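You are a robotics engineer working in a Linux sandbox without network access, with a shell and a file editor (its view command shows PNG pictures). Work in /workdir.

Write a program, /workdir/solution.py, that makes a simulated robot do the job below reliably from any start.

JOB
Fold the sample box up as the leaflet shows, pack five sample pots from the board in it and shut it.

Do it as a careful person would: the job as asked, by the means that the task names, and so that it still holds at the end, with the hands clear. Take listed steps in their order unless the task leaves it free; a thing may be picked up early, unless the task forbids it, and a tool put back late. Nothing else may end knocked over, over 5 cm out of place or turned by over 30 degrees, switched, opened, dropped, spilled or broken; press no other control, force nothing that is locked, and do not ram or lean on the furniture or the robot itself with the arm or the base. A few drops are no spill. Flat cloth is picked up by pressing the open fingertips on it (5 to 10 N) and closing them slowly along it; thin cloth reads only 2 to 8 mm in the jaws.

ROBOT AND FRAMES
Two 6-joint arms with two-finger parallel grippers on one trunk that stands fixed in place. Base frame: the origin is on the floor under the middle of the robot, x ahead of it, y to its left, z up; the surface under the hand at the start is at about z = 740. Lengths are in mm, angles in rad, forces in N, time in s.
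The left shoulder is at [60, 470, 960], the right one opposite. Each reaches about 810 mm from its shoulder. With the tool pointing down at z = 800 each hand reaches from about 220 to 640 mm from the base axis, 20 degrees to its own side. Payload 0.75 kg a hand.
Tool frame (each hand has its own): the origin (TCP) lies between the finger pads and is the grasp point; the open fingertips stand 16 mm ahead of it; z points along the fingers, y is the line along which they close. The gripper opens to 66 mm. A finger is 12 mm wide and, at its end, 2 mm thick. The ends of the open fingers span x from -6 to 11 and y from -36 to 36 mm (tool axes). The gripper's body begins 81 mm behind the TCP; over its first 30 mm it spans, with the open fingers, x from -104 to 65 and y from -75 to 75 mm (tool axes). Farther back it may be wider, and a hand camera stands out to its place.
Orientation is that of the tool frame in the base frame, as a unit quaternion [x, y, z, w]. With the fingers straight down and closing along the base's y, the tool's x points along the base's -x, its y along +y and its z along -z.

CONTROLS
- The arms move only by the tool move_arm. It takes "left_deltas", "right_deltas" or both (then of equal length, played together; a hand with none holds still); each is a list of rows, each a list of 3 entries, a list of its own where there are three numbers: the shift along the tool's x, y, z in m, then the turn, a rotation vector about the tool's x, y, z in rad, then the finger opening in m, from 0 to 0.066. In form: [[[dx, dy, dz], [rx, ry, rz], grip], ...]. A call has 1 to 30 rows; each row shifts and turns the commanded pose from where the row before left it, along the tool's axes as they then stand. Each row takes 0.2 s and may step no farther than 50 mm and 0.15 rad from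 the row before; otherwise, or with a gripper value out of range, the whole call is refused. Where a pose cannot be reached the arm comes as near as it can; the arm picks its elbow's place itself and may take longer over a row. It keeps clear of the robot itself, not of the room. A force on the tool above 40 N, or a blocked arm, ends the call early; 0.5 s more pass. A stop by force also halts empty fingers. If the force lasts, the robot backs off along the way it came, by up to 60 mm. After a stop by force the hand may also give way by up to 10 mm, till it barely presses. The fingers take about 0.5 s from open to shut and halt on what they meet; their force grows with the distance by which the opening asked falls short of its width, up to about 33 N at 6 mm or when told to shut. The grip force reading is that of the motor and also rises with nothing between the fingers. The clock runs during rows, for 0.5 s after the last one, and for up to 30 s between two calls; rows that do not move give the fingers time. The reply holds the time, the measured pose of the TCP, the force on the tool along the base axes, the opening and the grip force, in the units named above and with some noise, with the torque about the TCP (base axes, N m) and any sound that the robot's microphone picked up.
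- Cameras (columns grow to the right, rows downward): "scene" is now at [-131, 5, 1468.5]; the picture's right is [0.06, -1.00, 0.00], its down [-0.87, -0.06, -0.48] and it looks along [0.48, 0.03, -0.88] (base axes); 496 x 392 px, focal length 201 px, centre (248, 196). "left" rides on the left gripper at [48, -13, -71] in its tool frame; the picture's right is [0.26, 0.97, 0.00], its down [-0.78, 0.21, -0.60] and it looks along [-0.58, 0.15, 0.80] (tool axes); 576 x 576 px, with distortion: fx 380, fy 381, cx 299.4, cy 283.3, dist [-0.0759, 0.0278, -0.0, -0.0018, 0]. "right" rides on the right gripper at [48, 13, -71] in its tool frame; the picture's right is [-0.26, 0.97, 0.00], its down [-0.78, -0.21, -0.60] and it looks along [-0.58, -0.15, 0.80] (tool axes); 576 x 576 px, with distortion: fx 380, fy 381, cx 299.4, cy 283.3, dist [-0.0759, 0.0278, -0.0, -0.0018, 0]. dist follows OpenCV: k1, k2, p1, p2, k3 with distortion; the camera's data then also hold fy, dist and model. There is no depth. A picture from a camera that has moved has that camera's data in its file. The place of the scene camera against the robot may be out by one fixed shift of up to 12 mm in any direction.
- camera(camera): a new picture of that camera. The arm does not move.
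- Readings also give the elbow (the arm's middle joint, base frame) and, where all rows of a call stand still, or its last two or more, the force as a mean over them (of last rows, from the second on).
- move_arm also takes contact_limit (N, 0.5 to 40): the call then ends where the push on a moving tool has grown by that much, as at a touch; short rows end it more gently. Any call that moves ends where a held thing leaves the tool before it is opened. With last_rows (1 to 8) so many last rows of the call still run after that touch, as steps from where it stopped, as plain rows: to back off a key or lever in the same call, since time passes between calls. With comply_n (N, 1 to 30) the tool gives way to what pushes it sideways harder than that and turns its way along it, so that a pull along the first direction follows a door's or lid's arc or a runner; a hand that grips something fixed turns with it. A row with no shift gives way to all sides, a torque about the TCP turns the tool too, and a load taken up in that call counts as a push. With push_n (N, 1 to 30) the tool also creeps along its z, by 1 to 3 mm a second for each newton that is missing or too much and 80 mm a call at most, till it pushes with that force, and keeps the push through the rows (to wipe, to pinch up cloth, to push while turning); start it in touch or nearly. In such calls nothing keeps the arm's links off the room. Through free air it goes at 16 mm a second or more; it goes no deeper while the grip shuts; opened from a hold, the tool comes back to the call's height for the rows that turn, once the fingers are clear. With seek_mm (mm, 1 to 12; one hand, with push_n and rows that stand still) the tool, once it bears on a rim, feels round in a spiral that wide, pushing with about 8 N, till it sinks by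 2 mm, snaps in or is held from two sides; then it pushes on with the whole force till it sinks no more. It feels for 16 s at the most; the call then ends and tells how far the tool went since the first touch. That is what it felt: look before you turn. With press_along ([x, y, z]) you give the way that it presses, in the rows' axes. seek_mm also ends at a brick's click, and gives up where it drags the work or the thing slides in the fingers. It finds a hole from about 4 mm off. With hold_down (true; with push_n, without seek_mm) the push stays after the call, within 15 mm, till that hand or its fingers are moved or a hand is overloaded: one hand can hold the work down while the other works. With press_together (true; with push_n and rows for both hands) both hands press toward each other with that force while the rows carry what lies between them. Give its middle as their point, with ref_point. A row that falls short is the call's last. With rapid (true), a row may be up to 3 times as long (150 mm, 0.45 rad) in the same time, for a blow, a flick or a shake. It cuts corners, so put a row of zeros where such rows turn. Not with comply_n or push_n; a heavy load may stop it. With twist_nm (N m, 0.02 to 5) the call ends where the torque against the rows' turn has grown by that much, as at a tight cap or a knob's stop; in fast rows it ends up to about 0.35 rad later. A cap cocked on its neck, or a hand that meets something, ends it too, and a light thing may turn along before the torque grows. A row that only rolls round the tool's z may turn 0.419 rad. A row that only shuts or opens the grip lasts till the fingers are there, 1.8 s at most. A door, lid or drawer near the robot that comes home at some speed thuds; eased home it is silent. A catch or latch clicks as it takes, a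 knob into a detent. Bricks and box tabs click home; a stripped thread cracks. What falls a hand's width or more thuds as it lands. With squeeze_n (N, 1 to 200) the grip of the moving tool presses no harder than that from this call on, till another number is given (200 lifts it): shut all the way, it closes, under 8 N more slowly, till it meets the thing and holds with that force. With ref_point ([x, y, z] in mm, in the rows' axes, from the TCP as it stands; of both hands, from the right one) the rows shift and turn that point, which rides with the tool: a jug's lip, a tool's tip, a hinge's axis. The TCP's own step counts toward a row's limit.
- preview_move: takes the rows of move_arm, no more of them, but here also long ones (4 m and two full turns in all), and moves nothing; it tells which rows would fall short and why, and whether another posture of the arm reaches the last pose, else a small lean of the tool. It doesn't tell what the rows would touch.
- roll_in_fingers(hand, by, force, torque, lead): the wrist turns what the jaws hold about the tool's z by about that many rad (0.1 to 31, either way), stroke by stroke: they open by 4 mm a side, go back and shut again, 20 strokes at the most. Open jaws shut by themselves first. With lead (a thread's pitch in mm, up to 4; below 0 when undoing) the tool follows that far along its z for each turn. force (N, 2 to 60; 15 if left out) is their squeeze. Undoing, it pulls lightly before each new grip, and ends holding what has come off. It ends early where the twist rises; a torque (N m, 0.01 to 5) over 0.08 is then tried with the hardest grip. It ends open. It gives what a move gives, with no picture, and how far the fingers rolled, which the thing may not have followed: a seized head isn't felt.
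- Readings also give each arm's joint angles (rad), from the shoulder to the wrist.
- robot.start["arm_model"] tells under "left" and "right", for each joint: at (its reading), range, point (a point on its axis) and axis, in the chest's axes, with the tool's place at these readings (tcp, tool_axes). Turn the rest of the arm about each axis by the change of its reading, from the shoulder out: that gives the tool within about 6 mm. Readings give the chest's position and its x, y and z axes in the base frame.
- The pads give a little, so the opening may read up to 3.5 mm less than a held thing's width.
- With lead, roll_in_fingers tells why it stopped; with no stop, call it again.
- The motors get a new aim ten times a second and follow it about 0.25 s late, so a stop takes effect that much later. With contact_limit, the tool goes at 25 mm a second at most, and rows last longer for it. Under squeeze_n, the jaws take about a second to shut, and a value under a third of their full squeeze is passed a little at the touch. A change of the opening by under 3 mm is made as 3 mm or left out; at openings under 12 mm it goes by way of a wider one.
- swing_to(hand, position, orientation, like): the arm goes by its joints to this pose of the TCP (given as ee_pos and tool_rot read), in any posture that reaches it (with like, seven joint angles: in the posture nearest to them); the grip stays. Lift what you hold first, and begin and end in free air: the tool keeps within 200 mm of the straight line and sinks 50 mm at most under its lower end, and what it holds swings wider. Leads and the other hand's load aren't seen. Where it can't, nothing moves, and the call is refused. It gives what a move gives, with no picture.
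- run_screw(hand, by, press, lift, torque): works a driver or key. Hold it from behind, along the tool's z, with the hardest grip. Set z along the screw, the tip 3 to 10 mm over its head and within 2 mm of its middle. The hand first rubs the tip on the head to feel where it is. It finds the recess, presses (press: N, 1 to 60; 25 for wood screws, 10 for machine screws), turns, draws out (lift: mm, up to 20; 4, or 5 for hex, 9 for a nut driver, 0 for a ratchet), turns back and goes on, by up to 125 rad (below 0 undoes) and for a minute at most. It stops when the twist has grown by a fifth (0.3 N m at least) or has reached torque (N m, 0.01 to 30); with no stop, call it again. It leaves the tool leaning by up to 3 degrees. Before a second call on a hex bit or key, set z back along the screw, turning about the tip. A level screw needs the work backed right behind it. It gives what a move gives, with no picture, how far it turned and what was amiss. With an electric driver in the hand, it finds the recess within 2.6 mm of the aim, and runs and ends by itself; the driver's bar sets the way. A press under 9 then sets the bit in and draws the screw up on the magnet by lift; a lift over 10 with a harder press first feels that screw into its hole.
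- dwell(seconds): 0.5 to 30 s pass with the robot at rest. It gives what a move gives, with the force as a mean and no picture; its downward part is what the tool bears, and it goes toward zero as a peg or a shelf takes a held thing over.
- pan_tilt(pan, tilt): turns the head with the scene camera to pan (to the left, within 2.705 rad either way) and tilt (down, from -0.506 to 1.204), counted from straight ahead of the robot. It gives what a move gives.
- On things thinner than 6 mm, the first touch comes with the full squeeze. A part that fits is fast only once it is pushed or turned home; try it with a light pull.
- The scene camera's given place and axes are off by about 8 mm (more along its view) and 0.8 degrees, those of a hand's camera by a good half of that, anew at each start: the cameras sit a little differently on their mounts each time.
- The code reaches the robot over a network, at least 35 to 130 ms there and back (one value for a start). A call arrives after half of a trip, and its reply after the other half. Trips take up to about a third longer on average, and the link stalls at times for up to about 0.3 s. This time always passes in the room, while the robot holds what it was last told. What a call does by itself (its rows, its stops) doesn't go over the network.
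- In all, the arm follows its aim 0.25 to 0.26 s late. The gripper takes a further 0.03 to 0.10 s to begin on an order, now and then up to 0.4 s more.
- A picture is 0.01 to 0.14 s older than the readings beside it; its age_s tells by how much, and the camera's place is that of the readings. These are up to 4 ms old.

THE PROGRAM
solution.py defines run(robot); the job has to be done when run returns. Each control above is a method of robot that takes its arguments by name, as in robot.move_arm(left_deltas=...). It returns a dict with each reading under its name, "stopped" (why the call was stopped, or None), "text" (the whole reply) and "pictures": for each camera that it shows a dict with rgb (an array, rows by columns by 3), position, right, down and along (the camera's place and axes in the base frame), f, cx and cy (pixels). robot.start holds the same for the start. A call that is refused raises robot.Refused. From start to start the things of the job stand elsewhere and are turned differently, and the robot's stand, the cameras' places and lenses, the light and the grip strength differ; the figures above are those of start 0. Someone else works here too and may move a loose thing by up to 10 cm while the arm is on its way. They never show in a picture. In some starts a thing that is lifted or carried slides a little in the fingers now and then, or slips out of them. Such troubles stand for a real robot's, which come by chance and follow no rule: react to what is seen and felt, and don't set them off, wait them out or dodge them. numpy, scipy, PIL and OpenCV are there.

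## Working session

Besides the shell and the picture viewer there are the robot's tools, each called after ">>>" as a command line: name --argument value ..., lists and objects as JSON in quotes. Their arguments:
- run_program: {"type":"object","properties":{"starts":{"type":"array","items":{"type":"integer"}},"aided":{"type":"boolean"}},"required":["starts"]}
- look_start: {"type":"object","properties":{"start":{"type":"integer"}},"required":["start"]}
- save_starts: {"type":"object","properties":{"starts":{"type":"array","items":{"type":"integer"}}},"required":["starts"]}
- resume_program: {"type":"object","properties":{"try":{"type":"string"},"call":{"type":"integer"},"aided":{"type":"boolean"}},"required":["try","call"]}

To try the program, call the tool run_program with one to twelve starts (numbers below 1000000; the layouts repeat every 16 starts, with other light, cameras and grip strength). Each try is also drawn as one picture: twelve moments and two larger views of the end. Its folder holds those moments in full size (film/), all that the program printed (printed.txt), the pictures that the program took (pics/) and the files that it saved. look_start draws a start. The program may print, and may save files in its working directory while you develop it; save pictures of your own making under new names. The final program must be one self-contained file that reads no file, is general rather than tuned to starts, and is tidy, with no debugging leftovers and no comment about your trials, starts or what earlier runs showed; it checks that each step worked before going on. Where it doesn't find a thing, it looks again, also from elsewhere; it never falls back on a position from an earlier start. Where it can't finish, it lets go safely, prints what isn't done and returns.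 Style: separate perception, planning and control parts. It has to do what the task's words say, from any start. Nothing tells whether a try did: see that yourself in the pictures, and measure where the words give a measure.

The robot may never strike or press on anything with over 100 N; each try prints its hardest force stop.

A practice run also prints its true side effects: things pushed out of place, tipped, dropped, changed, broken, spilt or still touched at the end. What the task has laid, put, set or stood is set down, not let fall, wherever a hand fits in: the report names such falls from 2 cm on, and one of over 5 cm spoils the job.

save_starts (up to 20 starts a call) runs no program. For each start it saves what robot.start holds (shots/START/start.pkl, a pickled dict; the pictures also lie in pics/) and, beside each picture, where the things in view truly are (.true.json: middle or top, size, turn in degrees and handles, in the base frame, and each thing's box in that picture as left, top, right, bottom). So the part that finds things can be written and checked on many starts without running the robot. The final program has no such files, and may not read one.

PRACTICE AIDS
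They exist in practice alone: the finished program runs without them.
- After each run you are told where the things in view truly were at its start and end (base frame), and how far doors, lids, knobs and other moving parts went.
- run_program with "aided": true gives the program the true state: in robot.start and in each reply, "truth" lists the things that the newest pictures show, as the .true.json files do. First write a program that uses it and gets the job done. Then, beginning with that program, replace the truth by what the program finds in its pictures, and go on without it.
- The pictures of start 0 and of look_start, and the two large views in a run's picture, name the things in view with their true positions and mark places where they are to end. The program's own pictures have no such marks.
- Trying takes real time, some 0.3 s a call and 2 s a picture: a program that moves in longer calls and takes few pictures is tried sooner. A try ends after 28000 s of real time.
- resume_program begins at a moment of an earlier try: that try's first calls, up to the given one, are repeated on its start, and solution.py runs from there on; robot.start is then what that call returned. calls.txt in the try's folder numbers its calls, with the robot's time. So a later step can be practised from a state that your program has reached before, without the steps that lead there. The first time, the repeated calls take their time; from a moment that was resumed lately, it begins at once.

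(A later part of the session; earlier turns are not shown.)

```bash
cd /workdir; grep -v "   fit" runs/131_start158/out.txt | sed -n '/before front wall/,$p' | cut -c1-170 | head -50; grep station runs/131_start158/out.txt | head -4| cut -c1-150; grep -n "call 3[3-5][0-9]\|^3[3-5][0-9] " runs/131_start147/log.txt | cut -c1-120; grep "   fit" runs/131_start147/out.txt | awk '$2>325 && $2<400' | cut -c1-120
```

```text
== before front wall call 279 t 706 473,123,-131 LS:87
   seat 1.3 | 473,123,-132 
   seat 1.1 | 473,123,-132 
   rock -3.7 -4.2 -463.0 25.0 | 473,123,-132 WT:16 IW:29
   stood | 473,123,-132 RS:83 RFE:86 FW:72 WT:11 IW:20 LFE:87
   the inner wall 2.3 | 473,123,-132 RFE:83 FW:34 WT:2 IW:8 LFE:85
   the inner wall 3.4 | 473,123,-132 FW:37 WT:74 IW:19
   rolled | 474,122,-132 RS:88 RFE:89 FW:86 WT:60 IW:80 LS:89 LFE:89
   the inner wall 29.6 | 466,128,-130 WT:44 IW:105
   TROUBLE the inner wall has not come down | 466,128,-130 
   found 44.0 44.0 | 466,128,-130 RS:84 RFE:83 FW:48 WT:37 IW:51 LS:87 LFE:85
   station [ 483.3  116.6 -129.8] | 466,128,-130 
   the wall is no 2.1 | 465,126,-130 LS:80
  plan front wall left -6 9.2675
== before front wall' call 340 t 884 482,108,-130 LS:87
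   rolled | 484,108,-130 RS:86 RFE:91 FW:89 WT:58 IW:84 LFE:91
   the inner wall 8.4 | 484,107,-130 RS:88 WT:65 IW:114
   sheared 9.0 | 484,107,-130 
   sheared 9.0 | 485,107,-130 WT:70 IW:110
   sheared 9.2 | 485,107,-130 
   sheared 9.0 | 484,107,-130 
   sheared 9.0 | 484,107,-130 
   sheared 9.0 | 484,108,-130 
   TROUBLE the tabs have not clicked | 484,107,-130 RS:85 RFE:83 FW:52 WT:42 IW:66 LFE:85
   found 52.0 24.0 | 481,104,-130 
   station [ 346.9  199.8 -234.7] | 481,104,-130 
   the wall is no 2.1 | 485,107,-130 RS:88 RFE:86
  plan front wall left -1 4.073888888888889
== before front wall'' call 396 t 1043 340,197,125 RS:85 RFE:83
   rolled | 341,199,125 RFE:91 FW:89 WT:50 IW:90 LFE:91
   the inner wall 27.3 | 341,199,125 WT:43 IW:110
   TROUBLE the inner wall has not come down | 341,199,125 
   found 52.0 0.0 | 339,199,125 RFE:83 FW:52 WT:33 IW:53 LFE:85
   station [ 357.2  174.2 -244.1] | 339,199,125 
   the wall is no 2.1 | 337,201,126 LS:88
   station [ 343.3  205.9 -233.6] | 355,171,116 LS:87
   the wall is no 2.1 | 354,172,116 LS:89
   TROUBLE the front wall cannot be reached | 340,202,126 LS:87
   found | 340,202,126 
   station [ 343.1  206.6 -233.3] | 340,202,126 
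  plan front wall left -3 2.823888888888889
== before front wall''' call 462 t 1209 340,202,126 
   SHORT 472 right hand out of reach, approached as far as the arm can: row 1 (row 1: the arm would meet the robot's body; short by 9.0 mm and 0.017 rad)
   rolled | 341,203,126 RFE:89 FW:88 WT:52 IW:88 LFE:89
   the inner wall 27.3 | 340,203,126 RS:86 WT:44 IW:109
   TROUBLE the inner wall has not come down | 340,203,126 
   found 52.0 4.0 | 340,200,125 RS:84 RFE:83 FW:52 WT:33 IW:56 LFE:85
   station [ 358.1  174.5 -244.5] | 340,200,125 
   the wall is no 2.1 | 339,202,125 LS:89
   station [ 358.3  190.7 -239.1] | 355,172,115 LS:87
   station [ 392.6  169.8 -111.4] | 333,287,-122 
   station [373.  131.  -65.6] | 372,171,-111 
   station [ 475.4  130.6 -131.7] | 429,127,-87 
   station [ 483.3  116.6 -129.8] | 466,128,-130 
330:330 move_arm l [405.5 121.2 784.4] F[-4.  4.  2.] g1.9 4
331:331 move_arm l [402.6 111.2 790. ] F[-4.  4.  1.] g1.9 4
332:332 move_arm l [395.9 123.3 847.5] F[-0. -1. -4.] g34.0 13
333:333 move_arm l [ 307.4  185.4 1007.5] F[ 3. -3.  0.] g65.9 14
334:334 dwell  0
335:335 camera  0
336:336 move_arm l [481.6 281.6 835.4] F[-5.  2.  0.] g65.9 25
337:337 swing_to  0
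338:338 move_arm r [297.9 175.5 824.7] F[-1. -5.  1.] g0.0 29
339:339 swing_to  0
340:340 dwell  0
341:341 camera  0
342:342 move_arm r [298.2 174.7 766.8] F[-3. -6.  2.] g0.0 3
343:343 move_arm r [299.6 176.1 755.8] F[-0. -3.  4.] g0.0 4
344:344 move_arm r [299.9 176.1 755.3] F[ 2.  6. 18.] g0.0 2
345:345 move_arm l [475.4 279.8 766.9] F[ 4. -3. -3.] g65.9 7
346:346 move_arm l [473.6 279.7 760.7] F[-1.  0.  8.] g65.9 4
347:347 move_arm l [474.5 279.8 760.6] F[-10.   3.  21.] g64.8 2
348:348 move_arm l [472.9 279.8 759.9] F[ 2. -1.  9.] g65.9 3
349:349 move_arm l [472.  278.4 759.3] F[-0.  2. 19.] g62.2 6
350:350 move_arm l [458.5 280.8 773.4] F[ 0.  6. 28.] g57.7 18
351:351 dwell  0
352:352 move_arm l [473.2 278.9 760.9] F[-6.  3. 16.] g65.9 11
353:353 move_arm l [471.5 277.1 759.3] F[ 2.  2. 21.] g59.2 6
354:354 move_arm l [457.2 279.2 771.7] F[ 2.  5. 27.] g52.2 18
355:355 dwell  0
356:356 move_arm l [473.3 278.5 761. ] F[-6.  2. 16.] g65.9 11
357:357 move_arm l [469.7 275.3 759.2] F[-2.  2. 24.] g53.6 6
358:358 move_arm l [455.5 277.8 770.1] F[ 1.  4. 28.] g45.9 18
359:359 dwell  0
   fit 328 l 0 0.83 [ 3.3 -1.4  0.1] RFE:+6
   fit 335 l 54 0.90 [4.5 0.7 0.5] 
   fit 372 l 54 0.89 [3.2 1.2 0.4] IW:-24
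   fit 375 l 54 0.83 [5.3 0.  0.3] IW:-24
   fit 378 l 54 0.84 [6.9 1.4 0.3] IW:-24
```

```bash
cd /workdir; cat src/a_base.py | sed -n 1,520p
```

```text
"""Fold a roll-end sample box, pack five pots in it and shut it.

Parts: geometry, models (arms, hands, box), perception, planning, control, and the job itself.
Lengths are in mm. Joint angles are in rad, all other angles in degrees. The box frame has its origin on the table
under the middle of the base panel, Y toward the lid and X to the right as seen from the front wall.
"""
import contextlib
import functools
import itertools
import re
from dataclasses import dataclass, field, replace

import cv2
import numpy as np
from scipy.ndimage import distance_transform_edt, map_coordinates
from scipy.sparse import coo_matrix
from scipy.sparse.csgraph import dijkstra
from scipy.spatial import cKDTree
from scipy.spatial.distance import cdist
from scipy.spatial.transform import Rotation, Slerp


class Trouble(Exception):
    """A step cannot go on as it was planned."""


# ======================================================================================================================
# Geometry
# ======================================================================================================================

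X, Y, Z = np.eye(3)


def sind(angle):
    return np.sin(np.radians(angle))


def cosd(angle):
    return np.cos(np.radians(angle))


def unit(v):
    v = np.asarray(v, float)
    return v / np.maximum(np.linalg.norm(v, axis=-1, keepdims=True), 1e-12)


def spin(axis, angle):
    """Rotation matrices about coordinate axis 0, 1 or 2 for any array of angles in rad."""
    angle = np.asarray(angle, float)
    i, j = (axis + 1) % 3, (axis + 2) % 3
    rot = np.zeros(angle.shape + (3, 3))
    rot[..., axis, axis] = 1
    rot[..., i, i] = rot[..., j, j] = np.cos(angle)
    rot[..., j, i] = np.sin(angle)
    rot[..., i, j] = -rot[..., j, i]
    return rot


def turn(axis, degrees):
    return spin(axis, np.radians(degrees))


def from_rotvec(v):
    return cv2.Rodrigues(np.asarray(v, float))[0]


def to_rotvec(rot):
    return Rotation.from_matrix(rot).as_rotvec()


def rotate(rot, v):
    return (rot @ np.asarray(v, float)[..., None])[..., 0]


def wrap(degrees):
    return (degrees + 180.0) % 360.0 - 180.0


def vectors(x, y, z):
    return np.stack(np.broadcast_arrays(x, y, z), axis=-1).astype(float)


def ramp(start, end, step):
    """Even values after start, up to and with end, at most step apart."""
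    start, end = np.asarray(start, float), np.asarray(end, float)
    count = max(1, int(np.ceil(np.linalg.norm(end - start) / step)))
    return np.linspace(start, end, count + 1)[1:]


def polyline(points, step):
    points = np.asarray(points, float)
    return np.concatenate([points[:1]] + [ramp(a, b, step) for a, b in zip(points, points[1:])])


@dataclass
class Frame:
    origin: np.ndarray
    rot: np.ndarray

    @staticmethod
    def flat(x, y, yaw, z=0.0):
        return Frame(np.array([x, y, z], float), turn(2, yaw))

    @staticmethod
    def of_step(step):
        """The frame that is shifted by the first three numbers and turned by the last three."""
        return Frame(np.array(step[:3], float), from_rotvec(np.radians(step[3:])))

    def __matmul__(self, inner):
        return Frame(self.out(inner.origin), self.rot @ inner.rot)

    def inverse(self):
        return Frame(self.into(np.zeros(3)), self.rot.T)

    def out(self, points):
        return np.asarray(points, float) @ self.rot.T + self.origin

    def into(self, points):
        return (np.asarray(points, float) - self.origin) @ self.rot


@dataclass
class Solid:
    """A block whose upright edges may be rounded off, up to a cylinder."""
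    frame: Frame
    half: tuple
    rounding: float = 0.0

    def distance(self, points):
        beyond = np.abs(self.frame.into(points)) - self.half
        flat = beyond[..., :2] + self.rounding
        side = np.hypot(*np.moveaxis(np.maximum(flat, 0), -1, 0)) + np.minimum(flat.max(-1), 0) - self.rounding
        top = beyond[..., 2]
        return np.hypot(np.maximum(side, 0), np.maximum(top, 0)) + np.minimum(np.maximum(side, top), 0)

    def hides(self, eye, points, margin=0.0):
        start = self.frame.into(eye)
        ray = self.frame.into(points) - start + 1e-9
        half = np.add(self.half, margin)
        one, other = (-half - start) / ray, (half - start) / ray
        return np.maximum(np.minimum(one, other).max(-1), 0) < np.minimum(np.maximum(one, other).min(-1), 1)


# ======================================================================================================================
# Models: arms and hands
# ======================================================================================================================

HANDS = ('left', 'right')
OTHER = {'left': 'right', 'right': 'left'}
TABLE_Z = 740.0
SHOULDER = {'left': np.array([60.0, 470.0, 960.0]), 'right': np.array([60.0, -470.0, 960.0])}
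UPPER_ARM, FOREARM, WRIST_TO_TCP = np.array([59.5, 0.0, 300.0]), 300.0, 199.8
JOINT_RANGE = np.array([[-3.054, 3.054], [-1.815, 1.2217], [0.3, 3.107],
                        [-3.054, 3.054], [0.25, 2.199], [-3.054, 3.054]])
JOINT_STIFFNESS = np.array([75.0, 262.0, 330.0, 70.0, 145.0, 18.0])
FULL_GAP, TIP_AHEAD, PADS = 66.0, 16.0, np.array([4.0, 0.0, 8.0])
TABLE = Solid(Frame.flat(510, 200, 0, TABLE_Z), (290, 500, 100))
PLINTH = Solid(Frame.flat(-67, 0, 0, 805), (250, 700, 33))
COLUMN = Solid(Frame.flat(0, 0, 0, 400), (85, 85, 400), 85)


class Arm:
    """Where the links of one arm are, for an array of joint angles."""

    def __init__(self, hand, q):
        q = np.asarray(q, float)
        waist = spin(2, q[..., 0])
        upper = waist @ spin(1, q[..., 1])
        fore = upper @ spin(1, q[..., 2])
        rolled = fore @ spin(2, q[..., 3])
        self.rot = rolled @ spin(1, q[..., 4]) @ spin(2, q[..., 5])
        self.shoulder = np.broadcast_to(SHOULDER[hand], q.shape[:-1] + (3,))
        self.elbow = self.shoulder + upper @ UPPER_ARM
        self.wrist = self.elbow + fore[..., 2] * FOREARM
        self.tcp = self.wrist + self.rot[..., 2] * WRIST_TO_TCP
        self.axes = np.stack([waist[..., 2], waist[..., 1], waist[..., 1], fore[..., 2], rolled[..., 1],
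                              self.rot[..., 2]], axis=-2)
        self.pivots = np.stack([self.shoulder] * 2 + [self.elbow] + [self.wrist] * 3, axis=-2)

    def torques(self, point, force):
        """Joint torques in N m that go with a force at a point of the hand."""
        levers = np.cross(self.axes, point[..., None, :] - self.pivots)
        return (levers * np.asarray(force, float)[..., None, :]).sum(-1) / 1000

    def weight_torques(self):
        fore = self.wrist - self.elbow
        masses = [(0.8, self.shoulder + 0.75 * (self.elbow - self.shoulder), 1), (0.35, self.elbow + 0.35 * fore, 2),
                  (0.42, self.elbow + 0.83 * fore, 3), (0.12, self.wrist + 46 * self.rot[..., 2], 4),
                  (0.75, self.wrist + self.rot @ np.array([-10.0, 0.0, 110.0]), 5)]
        return sum(self.torques(place, -9.81 * mass * Z) * (np.arange(6) <= last) for mass, place, last in masses)

    def balls(self, gap):
        """Centres of the balls that cover fingers, hand and forearm, in the order of BALL_RADII."""
        hand = hand_balls(gap) @ np.swapaxes(self.rot, -1, -2) + self.tcp[..., None, :]
        fore = self.wrist[..., None, :] + FOREARM_BALLS[:, None] * (self.elbow - self.wrist)[..., None, :]
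        return np.concatenate([hand, fore], axis=-2)


def solve_arm(hand, tcp, rot):
    """Joint angles for tool poses, elbow up and wrist bent down. Beyond its length the arm is stretched out."""
    x, y, z = np.moveaxis(tcp - rot[..., 2] * WRIST_TO_TCP - SHOULDER[hand], -1, 0)
    upper, offset = np.linalg.norm(UPPER_ARM), np.arctan2(UPPER_ARM[0], UPPER_ARM[2])
    cosine = np.clip((x * x + y * y + z * z - upper ** 2 - FOREARM ** 2) / (2 * upper * FOREARM), -1, 1)
    bend = np.arccos(cosine)
    waist = np.arctan2(y, x)
    shoulder = np.arctan2(np.hypot(x, y), z) - np.arctan2(FOREARM * np.sin(bend), upper + FOREARM * cosine) - offset
    wrist = np.swapaxes(spin(2, waist) @ spin(1, shoulder + bend + offset), -1, -2) @ rot
    return np.stack([waist, shoulder, bend + offset, np.arctan2(wrist[..., 1, 2], wrist[..., 0, 2]),
                     np.arccos(np.clip(wrist[..., 2, 2], -1, 1)), np.arctan2(wrist[..., 2, 1], -wrist[..., 2, 0])], -1)


def cover_hand():
    """Balls (x, y, z, radius) in the tool frame, for shut fingers, and the finger that each one rides on."""
    finger = [(x, y, z, r) for xs, y, z, r in [((1, 7), 1.7, 13, 2.6), ((-1, 9), 4, 4, 4), ((-3, 10), 6, -6, 6),
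                                               ((-5, 12), 9, -18, 8), ((-10, 3, 16), 13, -33, 10),
                                               ((-16, 2, 19), 16, -48, 12), ((-10, 10), 17, -64, 12)] for x in xs]
    body = [(x, y, -85, 13) for x in (-9, 9) for y in (-64, -43, -21, 0, 21, 43, 64)]
    body += [(x, y, z, 20) for x in (-19, -2) for y in (-13, 13) for z in (-110, -135)]
    body += [(x, y, z, 17) for x, z in ((-97, -113), (-76, -121), (-50, -118)) for y in (-9, 9)]
    body += [(x, y, -84, 14) for x in (32, 52) for y in (-13, 13)]
    body += [(-3, 0, z, 40) for z in (-165, -195)]
    balls = [(x, side * y, z, r) for side in (-1, 1) for x, y, z, r in finger] + body
    return np.array(balls, float), np.repeat([-1.0, 1.0, 0.0], [len(finger), len(finger), len(body)])


HAND_BALLS, BALL_SIDES = cover_hand()
FOREARM_BALLS = np.linspace(0.15, 0.9, 6)
BALL_RADII = np.r_[HAND_BALLS[:, 3], np.full(len(FOREARM_BALLS), 36.0)]
ON_FINGER = np.r_[BALL_SIDES != 0, np.zeros(len(FOREARM_BALLS), bool)]


def hand_balls(gap):
    return HAND_BALLS[:, :3] + np.multiply.outer(np.asarray(gap, float) / 2, BALL_SIDES)[..., None] * Y


def hand_rot(heading=0.0, tilt=0.0, lean=0.0, flip=1):
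    """Fingers down, closing along the heading; the wrist tilts toward the heading and leans to the left of it.

    The finger at flip * y of the tool is the one that lies ahead."""
    upright = np.array([[0.0, flip, 0.0], [flip, 0.0, 0.0], [0.0, 0.0, -1.0]])
    return turn(2, heading) @ turn(1, tilt) @ turn(0, -np.asarray(lean, float)) @ upright


def fingertip(rot, side=0, gap=0.0):
    """In the tool frame, the lowest point of one finger's end (side +-1) or the point between the two (side 0)."""
    return vectors(4 - 5 * np.clip(10 * rot[..., 2, 0], -1, 1), np.multiply(side, gap) / 2, TIP_AHEAD)


@dataclass
class Stroke:
    """Poses of a hand in a row, with the finger gap, the opening to ask for, and the force to exert at the tip."""
    tcp: np.ndarray
    rot: np.ndarray
    tip: np.ndarray
    gap: np.ndarray
    grip: np.ndarray
    force: np.ndarray

    @staticmethod
    def of_tip(points, rot, gap=0.0, side=0, grip=None, force=(0, 0, 0)):
        points, rot = np.atleast_2d(np.asarray(points, float)), np.asarray(rot, float).reshape(-1, 3, 3)
        count = max(len(points), len(rot), np.size(gap), np.size(grip), len(np.atleast_2d(force)))
        rot, gap = np.broadcast_to(rot, (count, 3, 3)), np.broadcast_to(np.asarray(gap, float), count)
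        points = np.broadcast_to(points, (count, 3))
        grip = np.clip(np.broadcast_to(gap if grip is None else grip, count), 0, FULL_GAP)
        return Stroke(points - rotate(rot, fingertip(rot, side, gap)), rot, points, gap, grip,
                      np.broadcast_to(np.asarray(force, float), (count, 3)))

    @staticmethod
    def of_pads(points, rot, gap=0.0):
        """Poses with the middle of the finger pads at these points."""
        return Stroke.of_tip(points + rotate(rot, fingertip(rot) - PADS), rot, gap)

    def __len__(self):
        return len(self.tcp)

    def __add__(self, other):
        return Stroke(*(np.concatenate(pair) for pair in zip(vars(self).values(), vars(other).values())))

    def __getitem__(self, rows):
        rows = [rows] if np.isscalar(rows) else rows
        return Stroke(*(part[rows] for part in vars(self).values()))

    def placed(self, frame):
        return Stroke(frame.out(self.tcp), frame.rot @ self.rot, frame.out(self.tip), self.gap, self.grip,
                      self.force @ frame.rot.T)

    def shifted(self, by):
        return replace(self, tcp=self.tcp + by, tip=self.tip + by)

    def turned(self, rot):
        """The same way of the tip, with the hand turned about it."""
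        return replace(self, tcp=self.tip + (self.tcp - self.tip) @ rot.T, rot=rot @ self.rot)

    def onward(self, by, step):
        """A straight move on from the last pose."""
        shifts = ramp(np.zeros(3), by, step)
        return self[[-1] * len(shifts)].shifted(shifts)

    def pushing(self, force):
        return replace(self, force=np.broadcast_to(np.asarray(force, float), self.force.shape))

    def widened(self, by):
        """The same way of one fingertip, with the other finger so much farther from it."""
        across = self.rot[..., 1]
        side = np.sign(((self.tip - self.tcp) * across).sum(-1, keepdims=True))
        return replace(self, tcp=self.tcp - side * across * by / 2, gap=self.gap + by,
                       grip=np.clip(self.grip + by, 0, FULL_GAP))

    def shut(self):
        return replace(self, grip=np.zeros(len(self)))

    def opened(self, gap):
        return replace(self, gap=np.full(len(self), float(gap)), grip=np.full(len(self), float(gap)))


# ======================================================================================================================
# Models: the box and the things around it
# ======================================================================================================================

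CARD = 3.0
POT_RADIUS, POT_HEIGHT, POT_LID, POT_COUNT = 21.0, 25.0, 9.0, 5
BOARD_HALF = (80.0, 120.0, 4.5)
LEAFLET_SHEET = np.array([(-210, -96.5, 0), (210, -96.5, 0), (210, 40, 265), (-210, 40, 265)])
TAB_SPAN, TAB_LENGTH, SLOT_SPAN, SLOT_ROW = (39, 72), 2.8, (38, 74), (-69.5, -65.5)


@dataclass
class Panel:
    """A panel of the flat blank: its outline, the middle of its crease, and the heading from it to its parent."""
    parent: str
    crease: tuple
    heading: float
    outline: list

    def __post_init__(self):
        self.outline = np.array(self.outline, float)
        self.frame = Frame.flat(*self.crease, self.heading)
        self.length = -self.frame.into(vectors(*self.outline.T, 0))[:, 0].min()

    def mirrored(self):
        return Panel(self.parent.replace('right', 'left'), (-self.crease[0], self.crease[1]), 180 - self.heading,
                     self.outline[::-1] * (-1, 1))

    def folded(self, angle):
        """The move that takes the flat panel to this angle against its parent."""
        hinge = self.frame.origin + Z * CARD / 2
        rot = self.frame.rot @ turn(1, angle) @ self.frame.rot.T
        return Frame(hinge - rot @ hinge, rot)


def cut_blank():
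    def both(half):
        return half + [(-x, y) for x, y in half[::-1]]

    panels = {
        'base': Panel('', (0, 0), 0, both([(101.5, -74), (101.5, 74)])),
        'right side': Panel('base', (101.5, 0), 180, [(101.5, -70.7), (150.8, -70.7), (150.8, 70.8), (101.5, 70.8)]),
        'right front ear': Panel('right side', (126, -70.7), 90,
                                 [(104.2, -70.7), (104.2, -129.8), (139, -129.8), (148.7, -110), (148.7, -70.7)]),
        'right back ear': Panel('right side', (126, 70.8), -90,
                                [(103.5, 70.8), (148.5, 70.8), (148.5, 108.5), (138.5, 128.6), (103.5, 128.6)]),
        'front wall': Panel('base', (0, -74), 90, both([(102.4, -123.4), (102.4, -74)])),
        'wall top': Panel('front wall', (0, -123.4), 90, both([(98.3, -130.1), (98.5, -123.4)])),
        'inner wall': Panel('wall top', (0, -130.1), 90, both([(96.7, -175.6), (98.3, -130.1)])),
        'back wall': Panel('base', (0, 74), -90, both([(101.3, 74), (101.3, 123.2)])),
        'lid': Panel('back wall', (0, 123.2), -90, both([(96.8, 123.2), (96.8, 261.2)])),
        'right lid wing': Panel('lid', (96.8, 207), 180, [(96.8, 129), (106.5, 133), (115.8, 140.7), (125.7, 153.5),
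                                                          (136.4, 174.6), (136.4, 239), (96.8, 253.8)]),
        'lid flap': Panel('lid', (0, 261.5), -90, both([(90.8, 261.5), (79.3, 300)])),
    }
    panels.update({name.replace('right', 'left'): p.mirrored() for name, p in panels.items() if 'right' in name})
    return panels


PANELS = cut_blank()


def lineage(name):
    """A panel and those that it hangs on."""
    return [name] + lineage(PANELS[name].parent) if name else []


@dataclass
class Box:
    """Each panel has an angle against its parent, but base and back wall have theirs against the table.

    The box can rock on the crease between these two: it rests either on its base or on its lid."""
    x: float
    y: float
    yaw: float
    angles: dict = field(default_factory=lambda: dict.fromkeys(PANELS, 0.0))

    @property
    def frame(self):
        return on_table(self.place)

    @property
    def place(self):
        return np.array([self.x, self.y, self.yaw])

    @property
    def rocked(self):
        return self.angles['base'] > 10

    def at(self, place):
        return Box(*map(float, place), dict(self.angles))

    def bent(self, angles):
        return Box(self.x, self.y, self.yaw, {**self.angles, **angles})

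    def panel_frames(self):
        """For each panel, the frame that takes its points in the flat blank to where they now are."""
        frames = {'base': self.frame @ PANELS['back wall'].folded(-self.angles['base'])}
        for name, angle in list(self.angles.items())[1:]:
            parent = self.frame if name == 'back wall' else frames[PANELS[name].parent]
            frames[name] = parent @ PANELS[name].folded(angle)
        return frames

    def solids(self):
        result = {}
        for name, frame in self.panel_frames().items():
            low, high = PANELS[name].outline.min(0), PANELS[name].outline.max(0)
            result[name] = Solid(frame @ Frame.flat(*(low + high) / 2, 0, CARD / 2), (*(high - low) / 2, CARD / 2))
        return result

    def raised_solids(self):
        return {name: solid for name, solid in self.solids().items() if solid.frame.origin[2] > TABLE_Z + 1.5 * CARD}

    def rim(self, step, hung_on=('base',)):
        """Points along the outlines of these panels and of all that hang on them."""
        rims = [np.empty((0, 3))]
        for name, frame in self.panel_frames().items():
            if set(lineage(name)) & set(hung_on):
                corners = np.r_[PANELS[name].outline, PANELS[name].outline[:1]]
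                rims.append(frame.out(polyline(vectors(*corners.T, CARD / 2), step)[1:]))
        return np.concatenate(rims)


def swept(box, stages):
    """Points of the panels that move while the box passes through these stages."""
    rim = box.rim(25)
    moved = [box.bent(stage).rim(25) for stage in stages]
    return np.concatenate([points[np.linalg.norm(points - rim, axis=1) > CARD] for points in moved])


def apart(box, other):
    """How far the corners of two bases lie from each other, at the most."""
    corners = vectors(*PANELS['base'].outline.T, 0)
    return np.linalg.norm(box.frame.out(corners) - other.frame.out(corners), axis=1).max()


def on_table(place):
    return Frame.flat(*place, TABLE_Z)


def board_solid(place):
    return Solid(on_table(place) @ Frame.flat(0, 0, 0, BOARD_HALF[2]), BOARD_HALF)


def leaflet_solids(place):
    """The leaning sheet and the plate that it stands on."""
    if place is None:
        return []
    (half, foot, _), (_, top, height) = LEAFLET_SHEET[1:3]
    sheet = Frame(np.array([0, (foot + top) / 2, height / 2]), turn(0, np.degrees(np.arctan2(height, top - foot))))
    return [Solid(on_table(place) @ sheet, (half, np.hypot(height, top - foot) / 2, 2)),
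            Solid(on_table(place) @ Frame.flat(0, 0, 0, 10), (half, -foot, 10))]


def pot_solid(foot, margin=0.0):
    radius, half = POT_RADIUS + margin, POT_HEIGHT / 2
    return Solid(Frame.flat(foot[0], foot[1], 0, foot[2] + half), (radius, radius, half + margin), radius)


@dataclass
class World:
    """All that is known of the table: places of box, board and leaflet, feet of loose pots, spots of packed ones."""
    box: Box
    board: np.ndarray
    leaflet: np.ndarray
    pots: list
    packed: list = field(default_factory=list)

    def things(self):
        return [board_solid(self.board), *leaflet_solids(self.leaflet), *map(pot_solid, self.pots)]

    def fixtures(self):
        return [PLINTH, COLUMN, *self.things()]

    def screens(self):
        """The things that may hide a part of the box."""
        return self.things() + self.contents()

    def contents(self):
        return [pot_solid(self.box.frame.out([x, y, CARD])) for x, y in self.packed]

    def foot(self, x, y):
        """The point on which a pot would stand here: in the box, on the board or on the table."""
        point = np.array([x, y, TABLE_Z])
        if self.in_box(point):
            return point + CARD * Z
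        return point + 2 * BOARD_HALF[2] * Z if board_solid(self.board).distance(point + Z) < 0 else point

    def in_box(self, point):
        return bool((np.abs(self.box.frame.into(point)[:2]) < PANELS['base'].outline.max(0)).all())

    def may_stand(self, x, y):
        """Whether a pot outside the box can be here."""
        point, solids = self.foot(x, y) + POT_HEIGHT * Z, [PLINTH, *leaflet_solids(self.leaflet)]
        return not self.in_box(point) and all(solid.distance(point) > 0 for solid in solids)

    def without(self, pot):
        return replace(self, pots=[other for other in self.pots if np.linalg.norm(other - pot) > POT_RADIUS])

    def bent(self, angles):
        return replace(self, box=self.box.bent(angles))

    def at(self, place):
        return replace(self, box=self.box.at(place))
```

```bash
cd /workdir; cat src/d_control.py
```

```text
# ======================================================================================================================
# Control
# ======================================================================================================================

SAG = np.array([0.0, 2.1, 2.0, 6.0, 3.0, 0.0]) / 1000
FRICTION = np.array([0.3, 5.6, 4.5, 2.3, 3.3, 2.5]) / 1000
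FRICTION_PER_LOAD = np.array([0.0, 1.0, 1.0, 5.0, 3.0, 0.0]) / 1000
ROW_SHIFT, ROW_TURN, ROW_JOINT, ROWS_PER_CALL, MOST_PAUSES, MOST_ERROR = 42.0, 0.14, 0.17, 30, 8, 9.0


@dataclass
class Servo:
    """What is known of one arm: the joint angles ordered and aimed at, and the way that each joint last went."""
    ordered: np.ndarray
    aim: np.ndarray
    grip: float
    drift: np.ndarray = field(default_factory=lambda: np.zeros(6))


class Rig:
    """Moves the soft arms to true poses, allowing for their calibration, sag, friction and load."""

    def __init__(self, robot):
        self.robot, self.reading, self.clicks = robot, robot.start, 0
        self.calibration = first_calibrations(robot.start)
        self.servo = {hand: Servo(self.read_joints(hand), self.read_joints(hand), self.gap(hand)) for hand in HANDS}

    def forget_calibration(self):
        self.calibration = first_calibrations(self.robot.start)

    def read_joints(self, hand):
        return read_joints(self.reading, hand)

    def joints(self, hand):
        return self.read_joints(hand) + self.calibration[hand].joints

    def gap(self, hand):
        return read_gap(self.reading, hand)

    def balls(self, hand):
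        return Arm(hand, self.joints(hand)).balls(self.gap(hand))[None]

    def force(self, hand):
        return np.array(self.reading[hand + '_ft_force'], float)

    def pose(self, hand, side=0):
        """Where the hand truly is, as a stroke of one pose."""
        arm, gap = Arm(hand, self.joints(hand)), self.gap(hand)
        tip = arm.tcp + self.calibration[hand].shift + arm.rot @ fingertip(arm.rot, side, gap)
        return Stroke.of_tip(tip, arm.rot, gap, side, self.servo[hand].grip)

    def locate(self, hand, stroke):
        """Where the point of the hand truly is that the stroke's last pose has as its tip."""
        now = self.pose(hand)
        return now.tcp[0] + now.rot[0] @ stroke.rot[-1].T @ (stroke.tip[-1] - stroke.tcp[-1])

    def within_reach(self, hand, stroke):
        return joint_room(solve_arm(hand, stroke.tcp - self.calibration[hand].shift, stroke.rot)) > -15

    def follow(self, hand, stroke, **options):
        """Plays a stroke; tells whether it ran to its end."""
        calibration = self.calibration[hand]
        if not self.within_reach(hand, stroke).all():
            raise Trouble(f'a pose is beyond the reach of the {hand} arm')
        joints = solve_arm(hand, stroke.tcp - calibration.shift, stroke.rot)
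        load = Arm(hand, joints).torques(stroke.tip - calibration.shift, stroke.force)
        return self.follow_joints(hand, joints, stroke.grip, load, **options)

    def follow_joints(self, hand, joints, grips, load=0.0, carrying=False, **options):
        """Unless a thing is being carried, it is no reason to stop that the fingers lose touch."""
        servo, other = self.servo[hand], self.servo[OTHER[hand]]
        orders, grips = self.orders_for(hand, joints, load), np.broadcast_to(grips, len(joints))
        done, pauses = 0, 0
        while done < len(orders):
            rows, served, kept = [], [], other.ordered
            for number in range(done, len(orders)):
                more = self.rows_between(hand, servo.ordered, orders[number], grips[number])
                if len(rows) + len(more) > ROWS_PER_CALL and rows:
                    break
                rows, served = rows + more, served + [number] * len(more)
                servo.ordered, servo.grip = orders[number], float(grips[number])
            done = served[-1] + 1
            if not self.call('move_arm', **{hand + '_deltas': rows}, **options):
                row, pauses = re.search(r'row (\d+).*left the tool', self.reading['stopped']), pauses + 1
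                if carrying or not row or pauses > MOST_PAUSES:
                    return False
                self.restore(OTHER[hand], kept)
                done = min(served[int(row[1]) - 1] + 1, len(orders) - 1)
        return True

    def orders_for(self, hand, joints, load):
        servo, aims = self.servo[hand], joints - self.calibration[hand].joints
        weights = Arm(hand, joints).weight_torques()
        orders = aims + load / JOINT_STIFFNESS - SAG * weights
        for aim, order, weight in zip(aims, orders, weights):
            servo.drift, servo.aim = np.clip(servo.drift + (aim - servo.aim) / 0.004, -1, 1), aim
            order += servo.drift * (FRICTION + FRICTION_PER_LOAD * np.abs(weight))
        return np.clip(orders, JOINT_RANGE[:, 0] + 0.002, JOINT_RANGE[:, 1] - 0.002)

    def restore(self, hand, order):
        """Gives a hand back the order that a stop has taken from it."""
        servo = self.servo[hand]
        rows, servo.ordered = self.rows_between(hand, servo.ordered, order, servo.grip), order
        self.call('move_arm', **{hand + '_deltas': rows})

    @staticmethod
    def rows_between(hand, start, end, grip):
        for count in itertools.count(max(1, int(np.ceil(np.abs(end - start).max() / ROW_JOINT)))):
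            arm = Arm(hand, np.linspace(start, end, count + 1))
            back = np.swapaxes(arm.rot[:-1], 1, 2)
            shifts, turns = rotate(back, np.diff(arm.tcp, axis=0)), to_rotvec(back @ arm.rot[1:])
            if np.linalg.norm(shifts, axis=1).max() <= ROW_SHIFT and np.linalg.norm(turns, axis=1).max() <= ROW_TURN:
                return [[list(shift / 1000), list(by), float(grip) / 1000] for shift, by in zip(shifts, turns)]

    def call(self, control, **arguments):
        try:
            self.reading = getattr(self.robot, control)(**arguments)
        except self.robot.Refused as refusal:
            for hand in HANDS:
                self.lose_step(hand)
            raise Trouble(f'{control} was refused: {refusal}') from None
        self.clicks += str(self.reading.get('heard')).count('click')
        if self.reading['stopped']:
            for hand in HANDS:
                self.lose_step(hand)
        return not self.reading['stopped']

    def lose_step(self, hand):
        """After a stop the robot holds the arm where it is, without pushing; its aim is no longer known exactly."""
        self.servo[hand].ordered = self.read_joints(hand) - SAG * Arm(hand, self.joints(hand)).weight_torques()

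    def regain_step(self, hand):
        """In free air, sets the robot's aim to the one on record, which rows can only change by steps."""
        arm = Arm(hand, self.servo[hand].ordered)
        with contextlib.suppress(Trouble):
            self.call('swing_to', hand=hand, position=arm.tcp.tolist(), like=list(self.reading[hand + '_joint angles']),
                      orientation=Rotation.from_matrix(arm.rot).as_quat().tolist())

    def move(self, hand, stroke, **options):
        if not self.follow(hand, stroke, **options):
            raise Trouble(f'the {hand} hand was stopped: {self.reading["stopped"]}')

    def wait(self, seconds):
        self.call('dwell', seconds=seconds)

    def touch(self, hand, stroke):
        """Follows a stroke that ends on a level surface, and sets the hand's height by it; tells the error found."""
        calibration = self.calibration[hand]
        self.move(hand, stroke)
        error = self.locate(hand, stroke)[2] - stroke.tip[-1, 2]
        if abs(error) > MOST_ERROR:
            raise Trouble(f'the {hand} hand has not come down where it should')
        calibration.shift, self.servo[hand].aim = calibration.shift - Z * error, self.read_joints(hand)
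        return error

    def press(self, hand, pose, newtons):
        """Feels for the level surface that the pose names, from just above it, and presses a fingertip on it."""
        calibration, shift = self.calibration[hand], self.calibration[hand].shift
        try:
            error = self.touch(hand, pose[[0] * 3].shifted(vectors(0, 0, [6, 3, 1])) + pose.pushing(-3 * Z))
            error += self.touch(hand, pose[[0, 0]].pushing(-newtons * Z))
            if abs(error) > MOST_ERROR or self.force(hand)[2] < newtons / 4:
                raise Trouble(f'the {hand} hand does not press where it should')
        except Trouble:
            calibration.shift = shift
            raise

    def picture(self, camera):
        self.wait(0.5)
        reply = self.robot.camera(camera=camera)
        return View(camera, reply['pictures'][camera], self.reading, self.calibration)
```

```bash
cd /workdir; grep -v "   fit" runs/131_start153/out.txt | sed -n '/before back wall/,$p' | grep -v "pot \|again\|lowered\|stands\|the pot\|carry" | cut -c1-170 | head -70
```

```text
== before back wall call 309 t 794 354,95,0 
   seat 0.0 | 354,96,0 
   rock 0.3 -3.0 -115.0 27.4 | 354,96,0 LF:43
   prised | 354,96,0 LF:20
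   lifted | 354,96,0 BW:12 LID:11 LF:22
   the flap is no 1.9 | 354,96,0 
   the flap has l 1.9 | 355,94,-1 BW:89 LID:8 LF:-5 LBE:90
   sunk | 355,95,-1 BW:46 LID:-0 LF:-2 LBE:86
   left | 355,95,-1 BW:42 LF:3
   seen 43.2 0.0 0.0 | 355,93,-1 
== back wall call 341 t 879 355,93,-1 
  plan lid flap left 20 0.0
== before lid flap call 341 t 879 355,93,-1 
   entered | 355,93,-1 
   the flap is no 1.9 | 355,87,-1 LID:2 LF:31
   the flap has l 1.9 | 356,92,-1 B:37 BW:-0 LID:-0 LF:116
   sunk | 355,92,-1 LF:68
   left | 354,93,-1 
   seen 61.8 | 354,93,-1 
== lid flap call 354 t 916 354,93,-1 
  plan right lid wing left 14 3.2
== before right lid wing call 354 t 916 354,93,-1 
   seat -0.0 | 354,93,-1 
   rock -0.5 -3.7 397.0 16.2 | 354,93,-1 RLW:44
   rock -1.3 -4.4 397.0 28.3 | 353,93,-1 RLW:67
   the flap is no 1.9 | 352,93,-2 RLW:59
   the flap has l 1.9 | 360,92,-1 RLW:129
   peak | 354,93,-2 RLW:172
   seen 97.7 | 353,94,-2 RLW:102
== right lid wing call 384 t 998 353,94,-2 
   station [ 317.1  109.3 -421.4] | 353,94,-2 
   the wall is no 1.9 | 353,94,-2 
  plan left lid wing left 17 0.0
== before left lid wing call 398 t 1034 320,108,-62 
   seat 0.5 | 320,108,-62 
   rock -3.4 -3.7 -341.0 23.2 | 320,108,-62 LLW:40
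   rock -4.3 -1.8 -341.0 22.8 | 320,108,-62 LLW:61
   the flap is no 2.2 | 322,109,-62 LLW:58
   the flap has l 1.9 | 322,111,-62 LLW:127
   peak | 322,111,-62 LLW:170
   seen 105.0 | 324,109,-62 LLW:101
== left lid wing call 428 t 1117 324,109,-62 
  plan base down left 9 3.2
== before base down call 428 t 1117 324,109,-62 
   entered | 324,109,-62 
   the flap is no 1.9 | 326,110,-62 LF:66
   the flap has l 1.9 | 328,110,-62 B:0 BW:40 LF:64
   sunk | 328,110,-62 
   left | 328,110,-62 
   seen 64.2 | 328,110,-62 
== base down call 446 t 1162 328,110,-62 
   stock 5 0 | 328,110,-62 
   station [ 323.2  141.1 -371.4] | 328,110,-62 
   the wall is no 1.9 | 327,112,-62 
== before pots call 465 t 1202 326,144,-12 
== pot' call 504 t 1275 326,144,-12 
== pot'' call 523 t 1307 326,144,-12 
== pot''' call 539 t 1331 326,144,-12 
== pot'''' call 559 t 1365 326,144,-12 
== pot''''' call 576 t 1396 326,144,-12 
== pot'''''' call 595 t 1430 326,144,-12 
   stock 0 5 | 326,144,-12 
== before pots' call 601 t 1441 326,144,-12 
== pots call 601 t 1441 326,144,-12 
  plan lid left 16 0.0
== before lid call 601 t 1441 326,144,-12 
   swept | 327,142,-12 RBE:90 BW:90 LID:61 LBE:90
   tuck [3.9 7.4 0.6] | 329,133,-16 BW:88 LID:79 LF:121
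   STOP 615 move_arm stopped in row 7 (right hand): the held thing left the tool; the commanded pose is now the
   press [-0.8 -2.8 16.1] | 325,129,-16 WT:90 IW:90 LID:85 LF:93
```

```bash
cd /workdir; grep -v "   fit" runs/131_start150/out.txt | sed -n '/== front wall/,$p' | cut -c1-170 | head -50; for s in 144 145 146 149 151 152 155 157; do echo "--- $s"; grep -v "   fit" runs/131_start$s/out.txt | sed -n '/plan back wall/,/== back wall/p' | cut -c1-100 | tr '\n' ';' | sed 's/  */ /g; s/[0-9]*,[-0-9]*,[-0-9]* //g'; echo; done
```

```text
== front wall call 296 t 757 345,199,123 
   station [ 419.9  152.  -352.1] | 345,199,123 
   the wall is no 1.8 | 344,199,123 
  plan back wall left 6 14.0
== before back wall call 311 t 795 419,155,8 
   seat 0.3 | 419,156,8 WT:90 IW:89
   rock 0.7 -3.1 -103.0 24.6 | 419,156,8 LF:44
   prised | 419,156,8 LF:20
   lifted | 419,156,8 LID:10 LF:22
   the flap is no 1.8 | 419,156,8 
   the flap has l 1.8 | 421,156,8 LID:20 LF:-8
   sunk | 420,156,8 WT:92 IW:87 LID:8 LF:-5
   left | 420,156,8 LF:-0
   seen 43.9 0.0 0.0 | 420,156,8 RBE:85 BW:37
== back wall call 343 t 881 420,156,8 
  plan lid flap left 20 0.0
== before lid flap call 343 t 881 420,156,8 
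   entered | 420,156,8 
   the flap is no 1.8 | 422,151,8 BW:34 LID:11 LF:27
   the flap has l 1.8 | 422,150,8 B:42 BW:-9 LID:5 LF:115
   sunk | 418,150,7 LF:68
   left | 417,179,8 B:15 BW:15 LF:62
   seen 67.4 | 417,179,7 B:0 BW:37 LID:9
   TROUBLE the lid flap may not have stayed | 417,179,7 
   found 66.0 0.0 40.0 0.0 | 417,179,7 
  plan lid flap left 20 0.0
== before lid flap' call 375 t 970 417,179,7 
   entered | 417,179,7 
   the flap is no 1.8 | 418,178,6 BW:34 LF:64
   the flap has l 1.8 | 419,173,6 B:41 BW:-9 LID:5 LF:115
   sunk | 417,175,7 LF:68
   left | 415,205,7 B:14 BW:16 LF:64
   seen 68.2 | 416,204,6 B:0 BW:35 LID:8
   TROUBLE the lid flap may not have stayed | 416,204,6 
   found 69.0 0.0 40.0 0.0 | 416,204,6 
  plan lid flap left 17 3.2
== before lid flap'' call 408 t 1063 416,204,6 
   entered | 416,204,6 
   the flap is no 1.8 | 419,204,6 
   the flap has l 1.8 | 419,201,6 B:39 BW:-7 LID:5 LF:115
   sunk | 412,204,5 LF:67
   left | 411,234,3 B:14 BW:16 LF:64
   seen 67.1 | 411,234,3 B:0 BW:30
   TROUBLE the lid flap may not have stayed | 411,234,3 
   found 69.0 0.0 20.0 0.0 | 411,234,3 
   station [ 425.8  155.6 -351.9] | 411,234,3 
   the wall is no 2.1 | 409,233,3 
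  plan back wall left 6 14.0
== before back wall' call 463 t 1199 423,156,9 
   TROUBLE the box is not where it was | 422,161,9 LID:7 LF:62
--- 144
 plan back wall left 15 0.0;== before back wall call 309 t 784 ; seat 0.3 | ; rock 4.2 -3.8 -224.0 25.1 | LF:47; prised | LF:22; lifted | BW:12 LID:10 LF:24; the flap is no 1.9 | LF:21; the flap has l 1.9 | BW:90 LID:6 LF:-4 LBE:90; sunk | BW:47 LID:-0 LBE:86; left | BW:42 LF:4; seen 40.0 0.0 0.0 | RS:90;== back wall call 341 t 870 ;
--- 145
 plan back wall left 17 3.2;== before back wall call 313 t 818 ; seat 0.2 | ; rock 2.7 -8.9 45.0 24.9 | ; rock 2.4 -8.9 45.0 25.9 | ; rock 1.9 -3.3 45.0 29.3 | LF:45; prised | LF:20; lifted | LID:11 LF:23; the flap is no 1.9 | ; the flap has l 2.1 | RS:89 BW:90 LID:6 LF:-4; sunk | BW:46 LID:-0; left | BW:42 LF:4; seen 44.3 0.0 0.0 | RBE:86;== back wall call 352 t 924 ;
--- 146
 plan back wall left 16 0.0;== before back wall call 373 t 1001 ; seat 0.4 | ; rock -0.7 -2.5 -257.0 26.8 | LF:43; prised | LF:20; lifted | BW:12 LID:10 LF:22; the flap is no 1.8 | LF:24; the flap has l 1.8 | RBE:89 BW:88 LF:-6; sunk | RBE:87 BW:44 LID:1 LF:-2; left | BW:41 LF:1; seen 43.4 0.0 0.0 | ;== back wall call 407 t 1096 ;
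--- 149
 plan back wall left 15 0.0;== before back wall call 347 t 885 ; seat -0.0 | ; rock 2.8 -3.4 -249.0 22.0 | LF:46; prised | LF:21; lifted | BW:12 LID:11 LF:24; the flap is no 1.9 | LF:21; the flap has l 1.9 | BW:89 LID:7 LF:-5 LBE:90; sunk | BW:46 LID:-0 LBE:87; left | BW:42 LF:4; seen 42.2 0.0 0.0 | ;== back wall call 379 t 973 ;
--- 151
 plan back wall left 1 0.0;== before back wall call 284 t 706 ; seat 0.2 | ; rock 0.4 -3.1 27.0 27.9 | LF:44; prised | LF:20; lifted | BW:12 LID:10 LF:22; the flap is no 1.9 | ; the flap has l 1.9 | BW:88 LID:7 LF:-4 LBE:90; sunk | BW:46 LID:-0 LBE:86; left | BW:41 LF:4; seen 43.2 0.0 0.0 | ;== back wall call 321 t 801 ;
--- 152
 plan back wall left 12 0.0;== before back wall call 335 t 835 ; seat 0.3 | ; rock 2.0 -3.5 -139.0 26.3 | LF:45; prised | LF:20; lifted | BW:12 LID:10 LF:24; the flap is no 2.0 | BW:14 LF:20; the flap has l 2.0 | RBE:90 BW:90 LID:6 LF:-4; sunk | RBE:87 BW:46 LID:-0; left | BW:42 LF:4; seen 43.9 0.0 0.0 | ;== back wall call 367 t 920 ;
--- 155
 plan back wall left 5 0.0;== before back wall call 355 t 901 ; seat 0.3 | ; rock 5.2 -4.0 -139.0 25.5 | LF:48; prised | LF:23; lifted | LID:11 LF:24; the flap is no 1.9 | LF:22; the flap has l 1.9 | BW:90 LID:6 LF:-5; sunk | LID:-0 LF:-3; left | BW:43 LF:4; seen 42.2 0.0 0.0 | ;== back wall call 390 t 994 ;
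--- 157
 plan back wall left 15 0.0;== before back wall call 397 t 957 ; seat 0.5 | ; rock 4.5 -3.7 -101.0 26.5 | LF:47; prised | LF:22; lifted | LID:11 LF:24; the flap is no 1.9 | LF:20; the flap has l 1.9 | BW:90 LID:6 LF:-4; sunk | BW:47 LID:-0; left | BW:43 LF:4; seen 44.8 0.0 0.0 | RBE:85;== back wall call 429 t 1043 ;
```

```bash
cd /workdir; grep -v "   fit" runs/131_start153/out.txt | sed -n '/== before lid call/,$p' | grep -v "pot \|again\|lowered\|stands\|the pot\|carry" | cut -c1-170 | head -50; for s in 144 145 146 149 151 152 155 157; do echo "--- $s"; grep -v "   fit" runs/131_start$s/out.txt | sed -n '/plan lid [lr]/,$p' | cut -c1-130 | tr '\n' ';' | sed 's/  */ /g'; echo; done
```

```text
== before lid call 601 t 1441 326,144,-12 
   swept | 327,142,-12 RBE:90 BW:90 LID:61 LBE:90
   tuck [3.9 7.4 0.6] | 329,133,-16 BW:88 LID:79 LF:121
   STOP 615 move_arm stopped in row 7 (right hand): the held thing left the tool; the commanded pose is now the
   press [-0.8 -2.8 16.1] | 325,129,-16 WT:90 IW:90 LID:85 LF:93
   tuck [ 4.3  6.4 -1.1] | 336,145,-18 BW:90 LID:82 LF:96
   press [ 0.  -4.2 18.7] | 325,128,-18 BW:87 LID:85 LF:93
   tuck [ 5.2  3.3 -1.5] | 339,147,-17 BW:90 LID:82 LF:96
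   press [ 0.3 -4.  19.2] | 326,128,-18 BW:87 LID:86 LF:92
   TROUBLE the flap does not go in behind the front wall | 324,117,-18 B:14 BW:72
   found 90.0 90.0 90.0 | 266,-600,-7 B:90 WT:84 IW:95 BW:-4 LID:82 LLW:88
   station | 266,-600,-7 
   station | 266,-600,-7 
   TROUBLE the lid cannot be reached | 266,-600,-7 
   TROUBLE the box is not to be seen as it should be | 440,-42,-170 RBE:82 BW:-72 LID:38 LF:80 LBE:84 LLW:99
   TROUBLE the box is not to be seen as it should be | 259,-51,-86 B:0 WT:72 IW:107 BW:9 LLW:100
   TROUBLE the box is not to be seen as it should be | 227,-401,-80 B:58 BW:-47 LID:24 RLW:93 LF:66 LLW:97
   TROUBLE the box is not to be seen as it should be | 227,-401,-80 
   TROUBLE the box is not to be seen as it should be | 227,-401,-80 
   found | 227,-401,-80 
   station | 227,-401,-80 
   station | 227,-401,-80 
   TROUBLE the lid cannot be reached | 227,-401,-80 
   found | 227,-401,-80 
   station | 227,-401,-80 
   station | 227,-401,-80 
   TROUBLE the lid cannot be reached | 227,-401,-80 
   found | 227,-401,-80 
   station | 227,-401,-80 
   station | 227,-401,-80 
   TROUBLE the lid cannot be reached | 227,-401,-80 
   found | 227,-401,-80 
   station | 227,-401,-80 
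   station | 227,-401,-80 
   TROUBLE the lid cannot be reached | 227,-401,-80 
   found | 227,-401,-80 
   station | 227,-401,-80 
   station | 227,-401,-80 
   TROUBLE the lid cannot be reached | 227,-401,-80 
   found | 227,-401,-80 
   station | 227,-401,-80 
   station | 227,-401,-80 
   TROUBLE the lid cannot be reached | 227,-401,-80 
Traceback (most recent call last):
  File "solution.py", line 2821, in recover
    raise trouble
  File "solution.py", line 2761, in fold
    plan, step = self.next_step(self.agenda([*groups, *later]))
                 ~~~~~~~~~~~~~~^^^^^^^^^^^^^^^^^^^^^^^^^^^^^^^^
  File "solution.py", line 2846, in next_step
--- 144
 plan lid left 20 0.0;== before lid call 659 t 1532 442,80,-28 ; swept | 442,79,-28 RBE:90 BW:90 LID:49 LBE:90; tuck [2.9 5.4 2.7] | 447,87,-27 BW:87 LID:86 LF:52; press [-0.9 -4.4 13.9] | 443,82,-28 BW:89 LF:44; tuck [ 2.2 7.7 -1.6] | 444,82,-27 LID:80 LF:106; press [-0. -0.6 1.8] | 441,77,-28 LID:92 LF:88; seen 90.9 84.8 89.9 | 441,77,-28 BW:88 LF:86;== lid call 684 t 1605 441,77,-28 ;
--- 145
 plan lid left 18 0.0;== before lid call 656 t 1594 322,134,-9 ; swept | 325,131,-11 RBE:90 BW:90 LID:58 LBE:90; tuck [2.6 7. 0. ] | 326,131,-10 BW:89 LID:82 LF:100; press [-0.2 1. 3.3] | 325,130,-10 LID:91 LF:88; seen 92.6 82.6 89.9 | 325,130,-10 ;== lid call 678 t 1660 325,130,-10 ;
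--- 146
 plan lid left 15 0.0;== before lid call 726 t 1764 326,139,2 ; swept | 331,135,2 RBE:90 BW:90 LID:57 LBE:90; tuck [3.6 4.9 1.8] | 332,138,3 BW:87 LID:83 LF:92; press [-0.2 1.4 2.7] | 331,136,3 BW:88 LID:92 LF:88; seen 87.2 91.3 89.9 | 331,136,3 ;== lid call 748 t 1832 331,136,3 ;
--- 149
 plan lid left 19 0.0;== before lid call 640 t 1510 426,93,-25 ; swept | 427,90,-25 BW:91 LID:50 LBE:91; tuck [2. 0.2 9. ] | 429,96,-24 RBE:89 BW:86 LID:78 LF:81 LBE:89; tuck [ 4. 6.8 -0.2] | 427,93,-24 LID:81 LF:102; press [-0.4 -3.8 17.6] | 421,84,-26 BW:88 LID:85 LF:93; tuck [2.5 9.8 0.4] | 421,84,-26 LID:90 LF:90; press [ 0.2 -5.1 15. ] | 422,85,-26 ; TROUBLE the flap does not go in behind the front wall | 422,85,-26 ; found 90.0 90.0 90.0 | 422,85,-26 ; plan lid left 19 0.0;== before lid' call 668 t 1582 422,85,-26 ; swept | 422,86,-26 ; tuck [ 1.4 5.2 -0.3] | 422,85,-26 ; press [-0.3 1.6 2.2] | 422,85,-26 LID:92 LF:88; seen 88.6 91.3 89.9 | 422,85,-26 ;== lid call 691 t 1657 422,85,-26 ;
--- 151
 plan lid left 14 0.0;== before lid call 652 t 1487 317,153,3 ; swept | 320,149,3 RBE:90 BW:90 LID:56 LBE:90; tuck [ 5.6 8.2 -0.4] | 322,155,4 BW:86 LID:82 LF:92; press [0.1 2. 2. ] | 321,152,3 BW:88 LID:91 LF:88; seen 90.5 89.1 89.9 | 321,152,3 ;== lid call 674 t 1553 321,152,3 ;
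--- 152
 plan lid left 19 0.0;== before lid call 628 t 1454 391,106,-20 ; swept | 392,102,-21 RBE:90 BW:90 LID:56 LBE:90; tuck [ 3. 6.4 -1.2] | 395,104,-19 BW:87 LID:84 LF:92; press [-0.9 0.5 2.7] | 391,98,-20 LID:92 LF:88; seen 91.6 89.1 89.9 | 391,98,-20 ;== lid call 650 t 1520 391,98,-20 ;
--- 155
 plan lid left 19 0.0;== before lid call 686 t 1642 327,142,-12 ; swept | 331,140,-14 RBE:90 BW:90 LID:61 LBE:91; tuck [ 2.9 7.8 -0.3] | 331,139,-13 BW:88 LID:82 LF:102; press [0.9 0.9 2.2] | 330,136,-13 BW:90 LID:89 LF:91; seen 92.5 80.4 88.4 | 330,136,-13 ;== lid call 708 t 1709 330,136,-13 ;
--- 157
 plan lid left 12 0.0;== before lid call 745 t 1688 333,143,8 ; swept | 341,138,8 RBE:90 BW:90 LID:57; tuck [ 5.3 7.5 -0.3] | 342,142,8 BW:87 LID:84 LF:92; press [-0.4 1. 3.1] | 341,141,8 LID:92 LF:88; seen 89.6 91.3 88.5 | 341,141,8 LBE:89;== lid call 767 t 1754 341,141,8 ;
```

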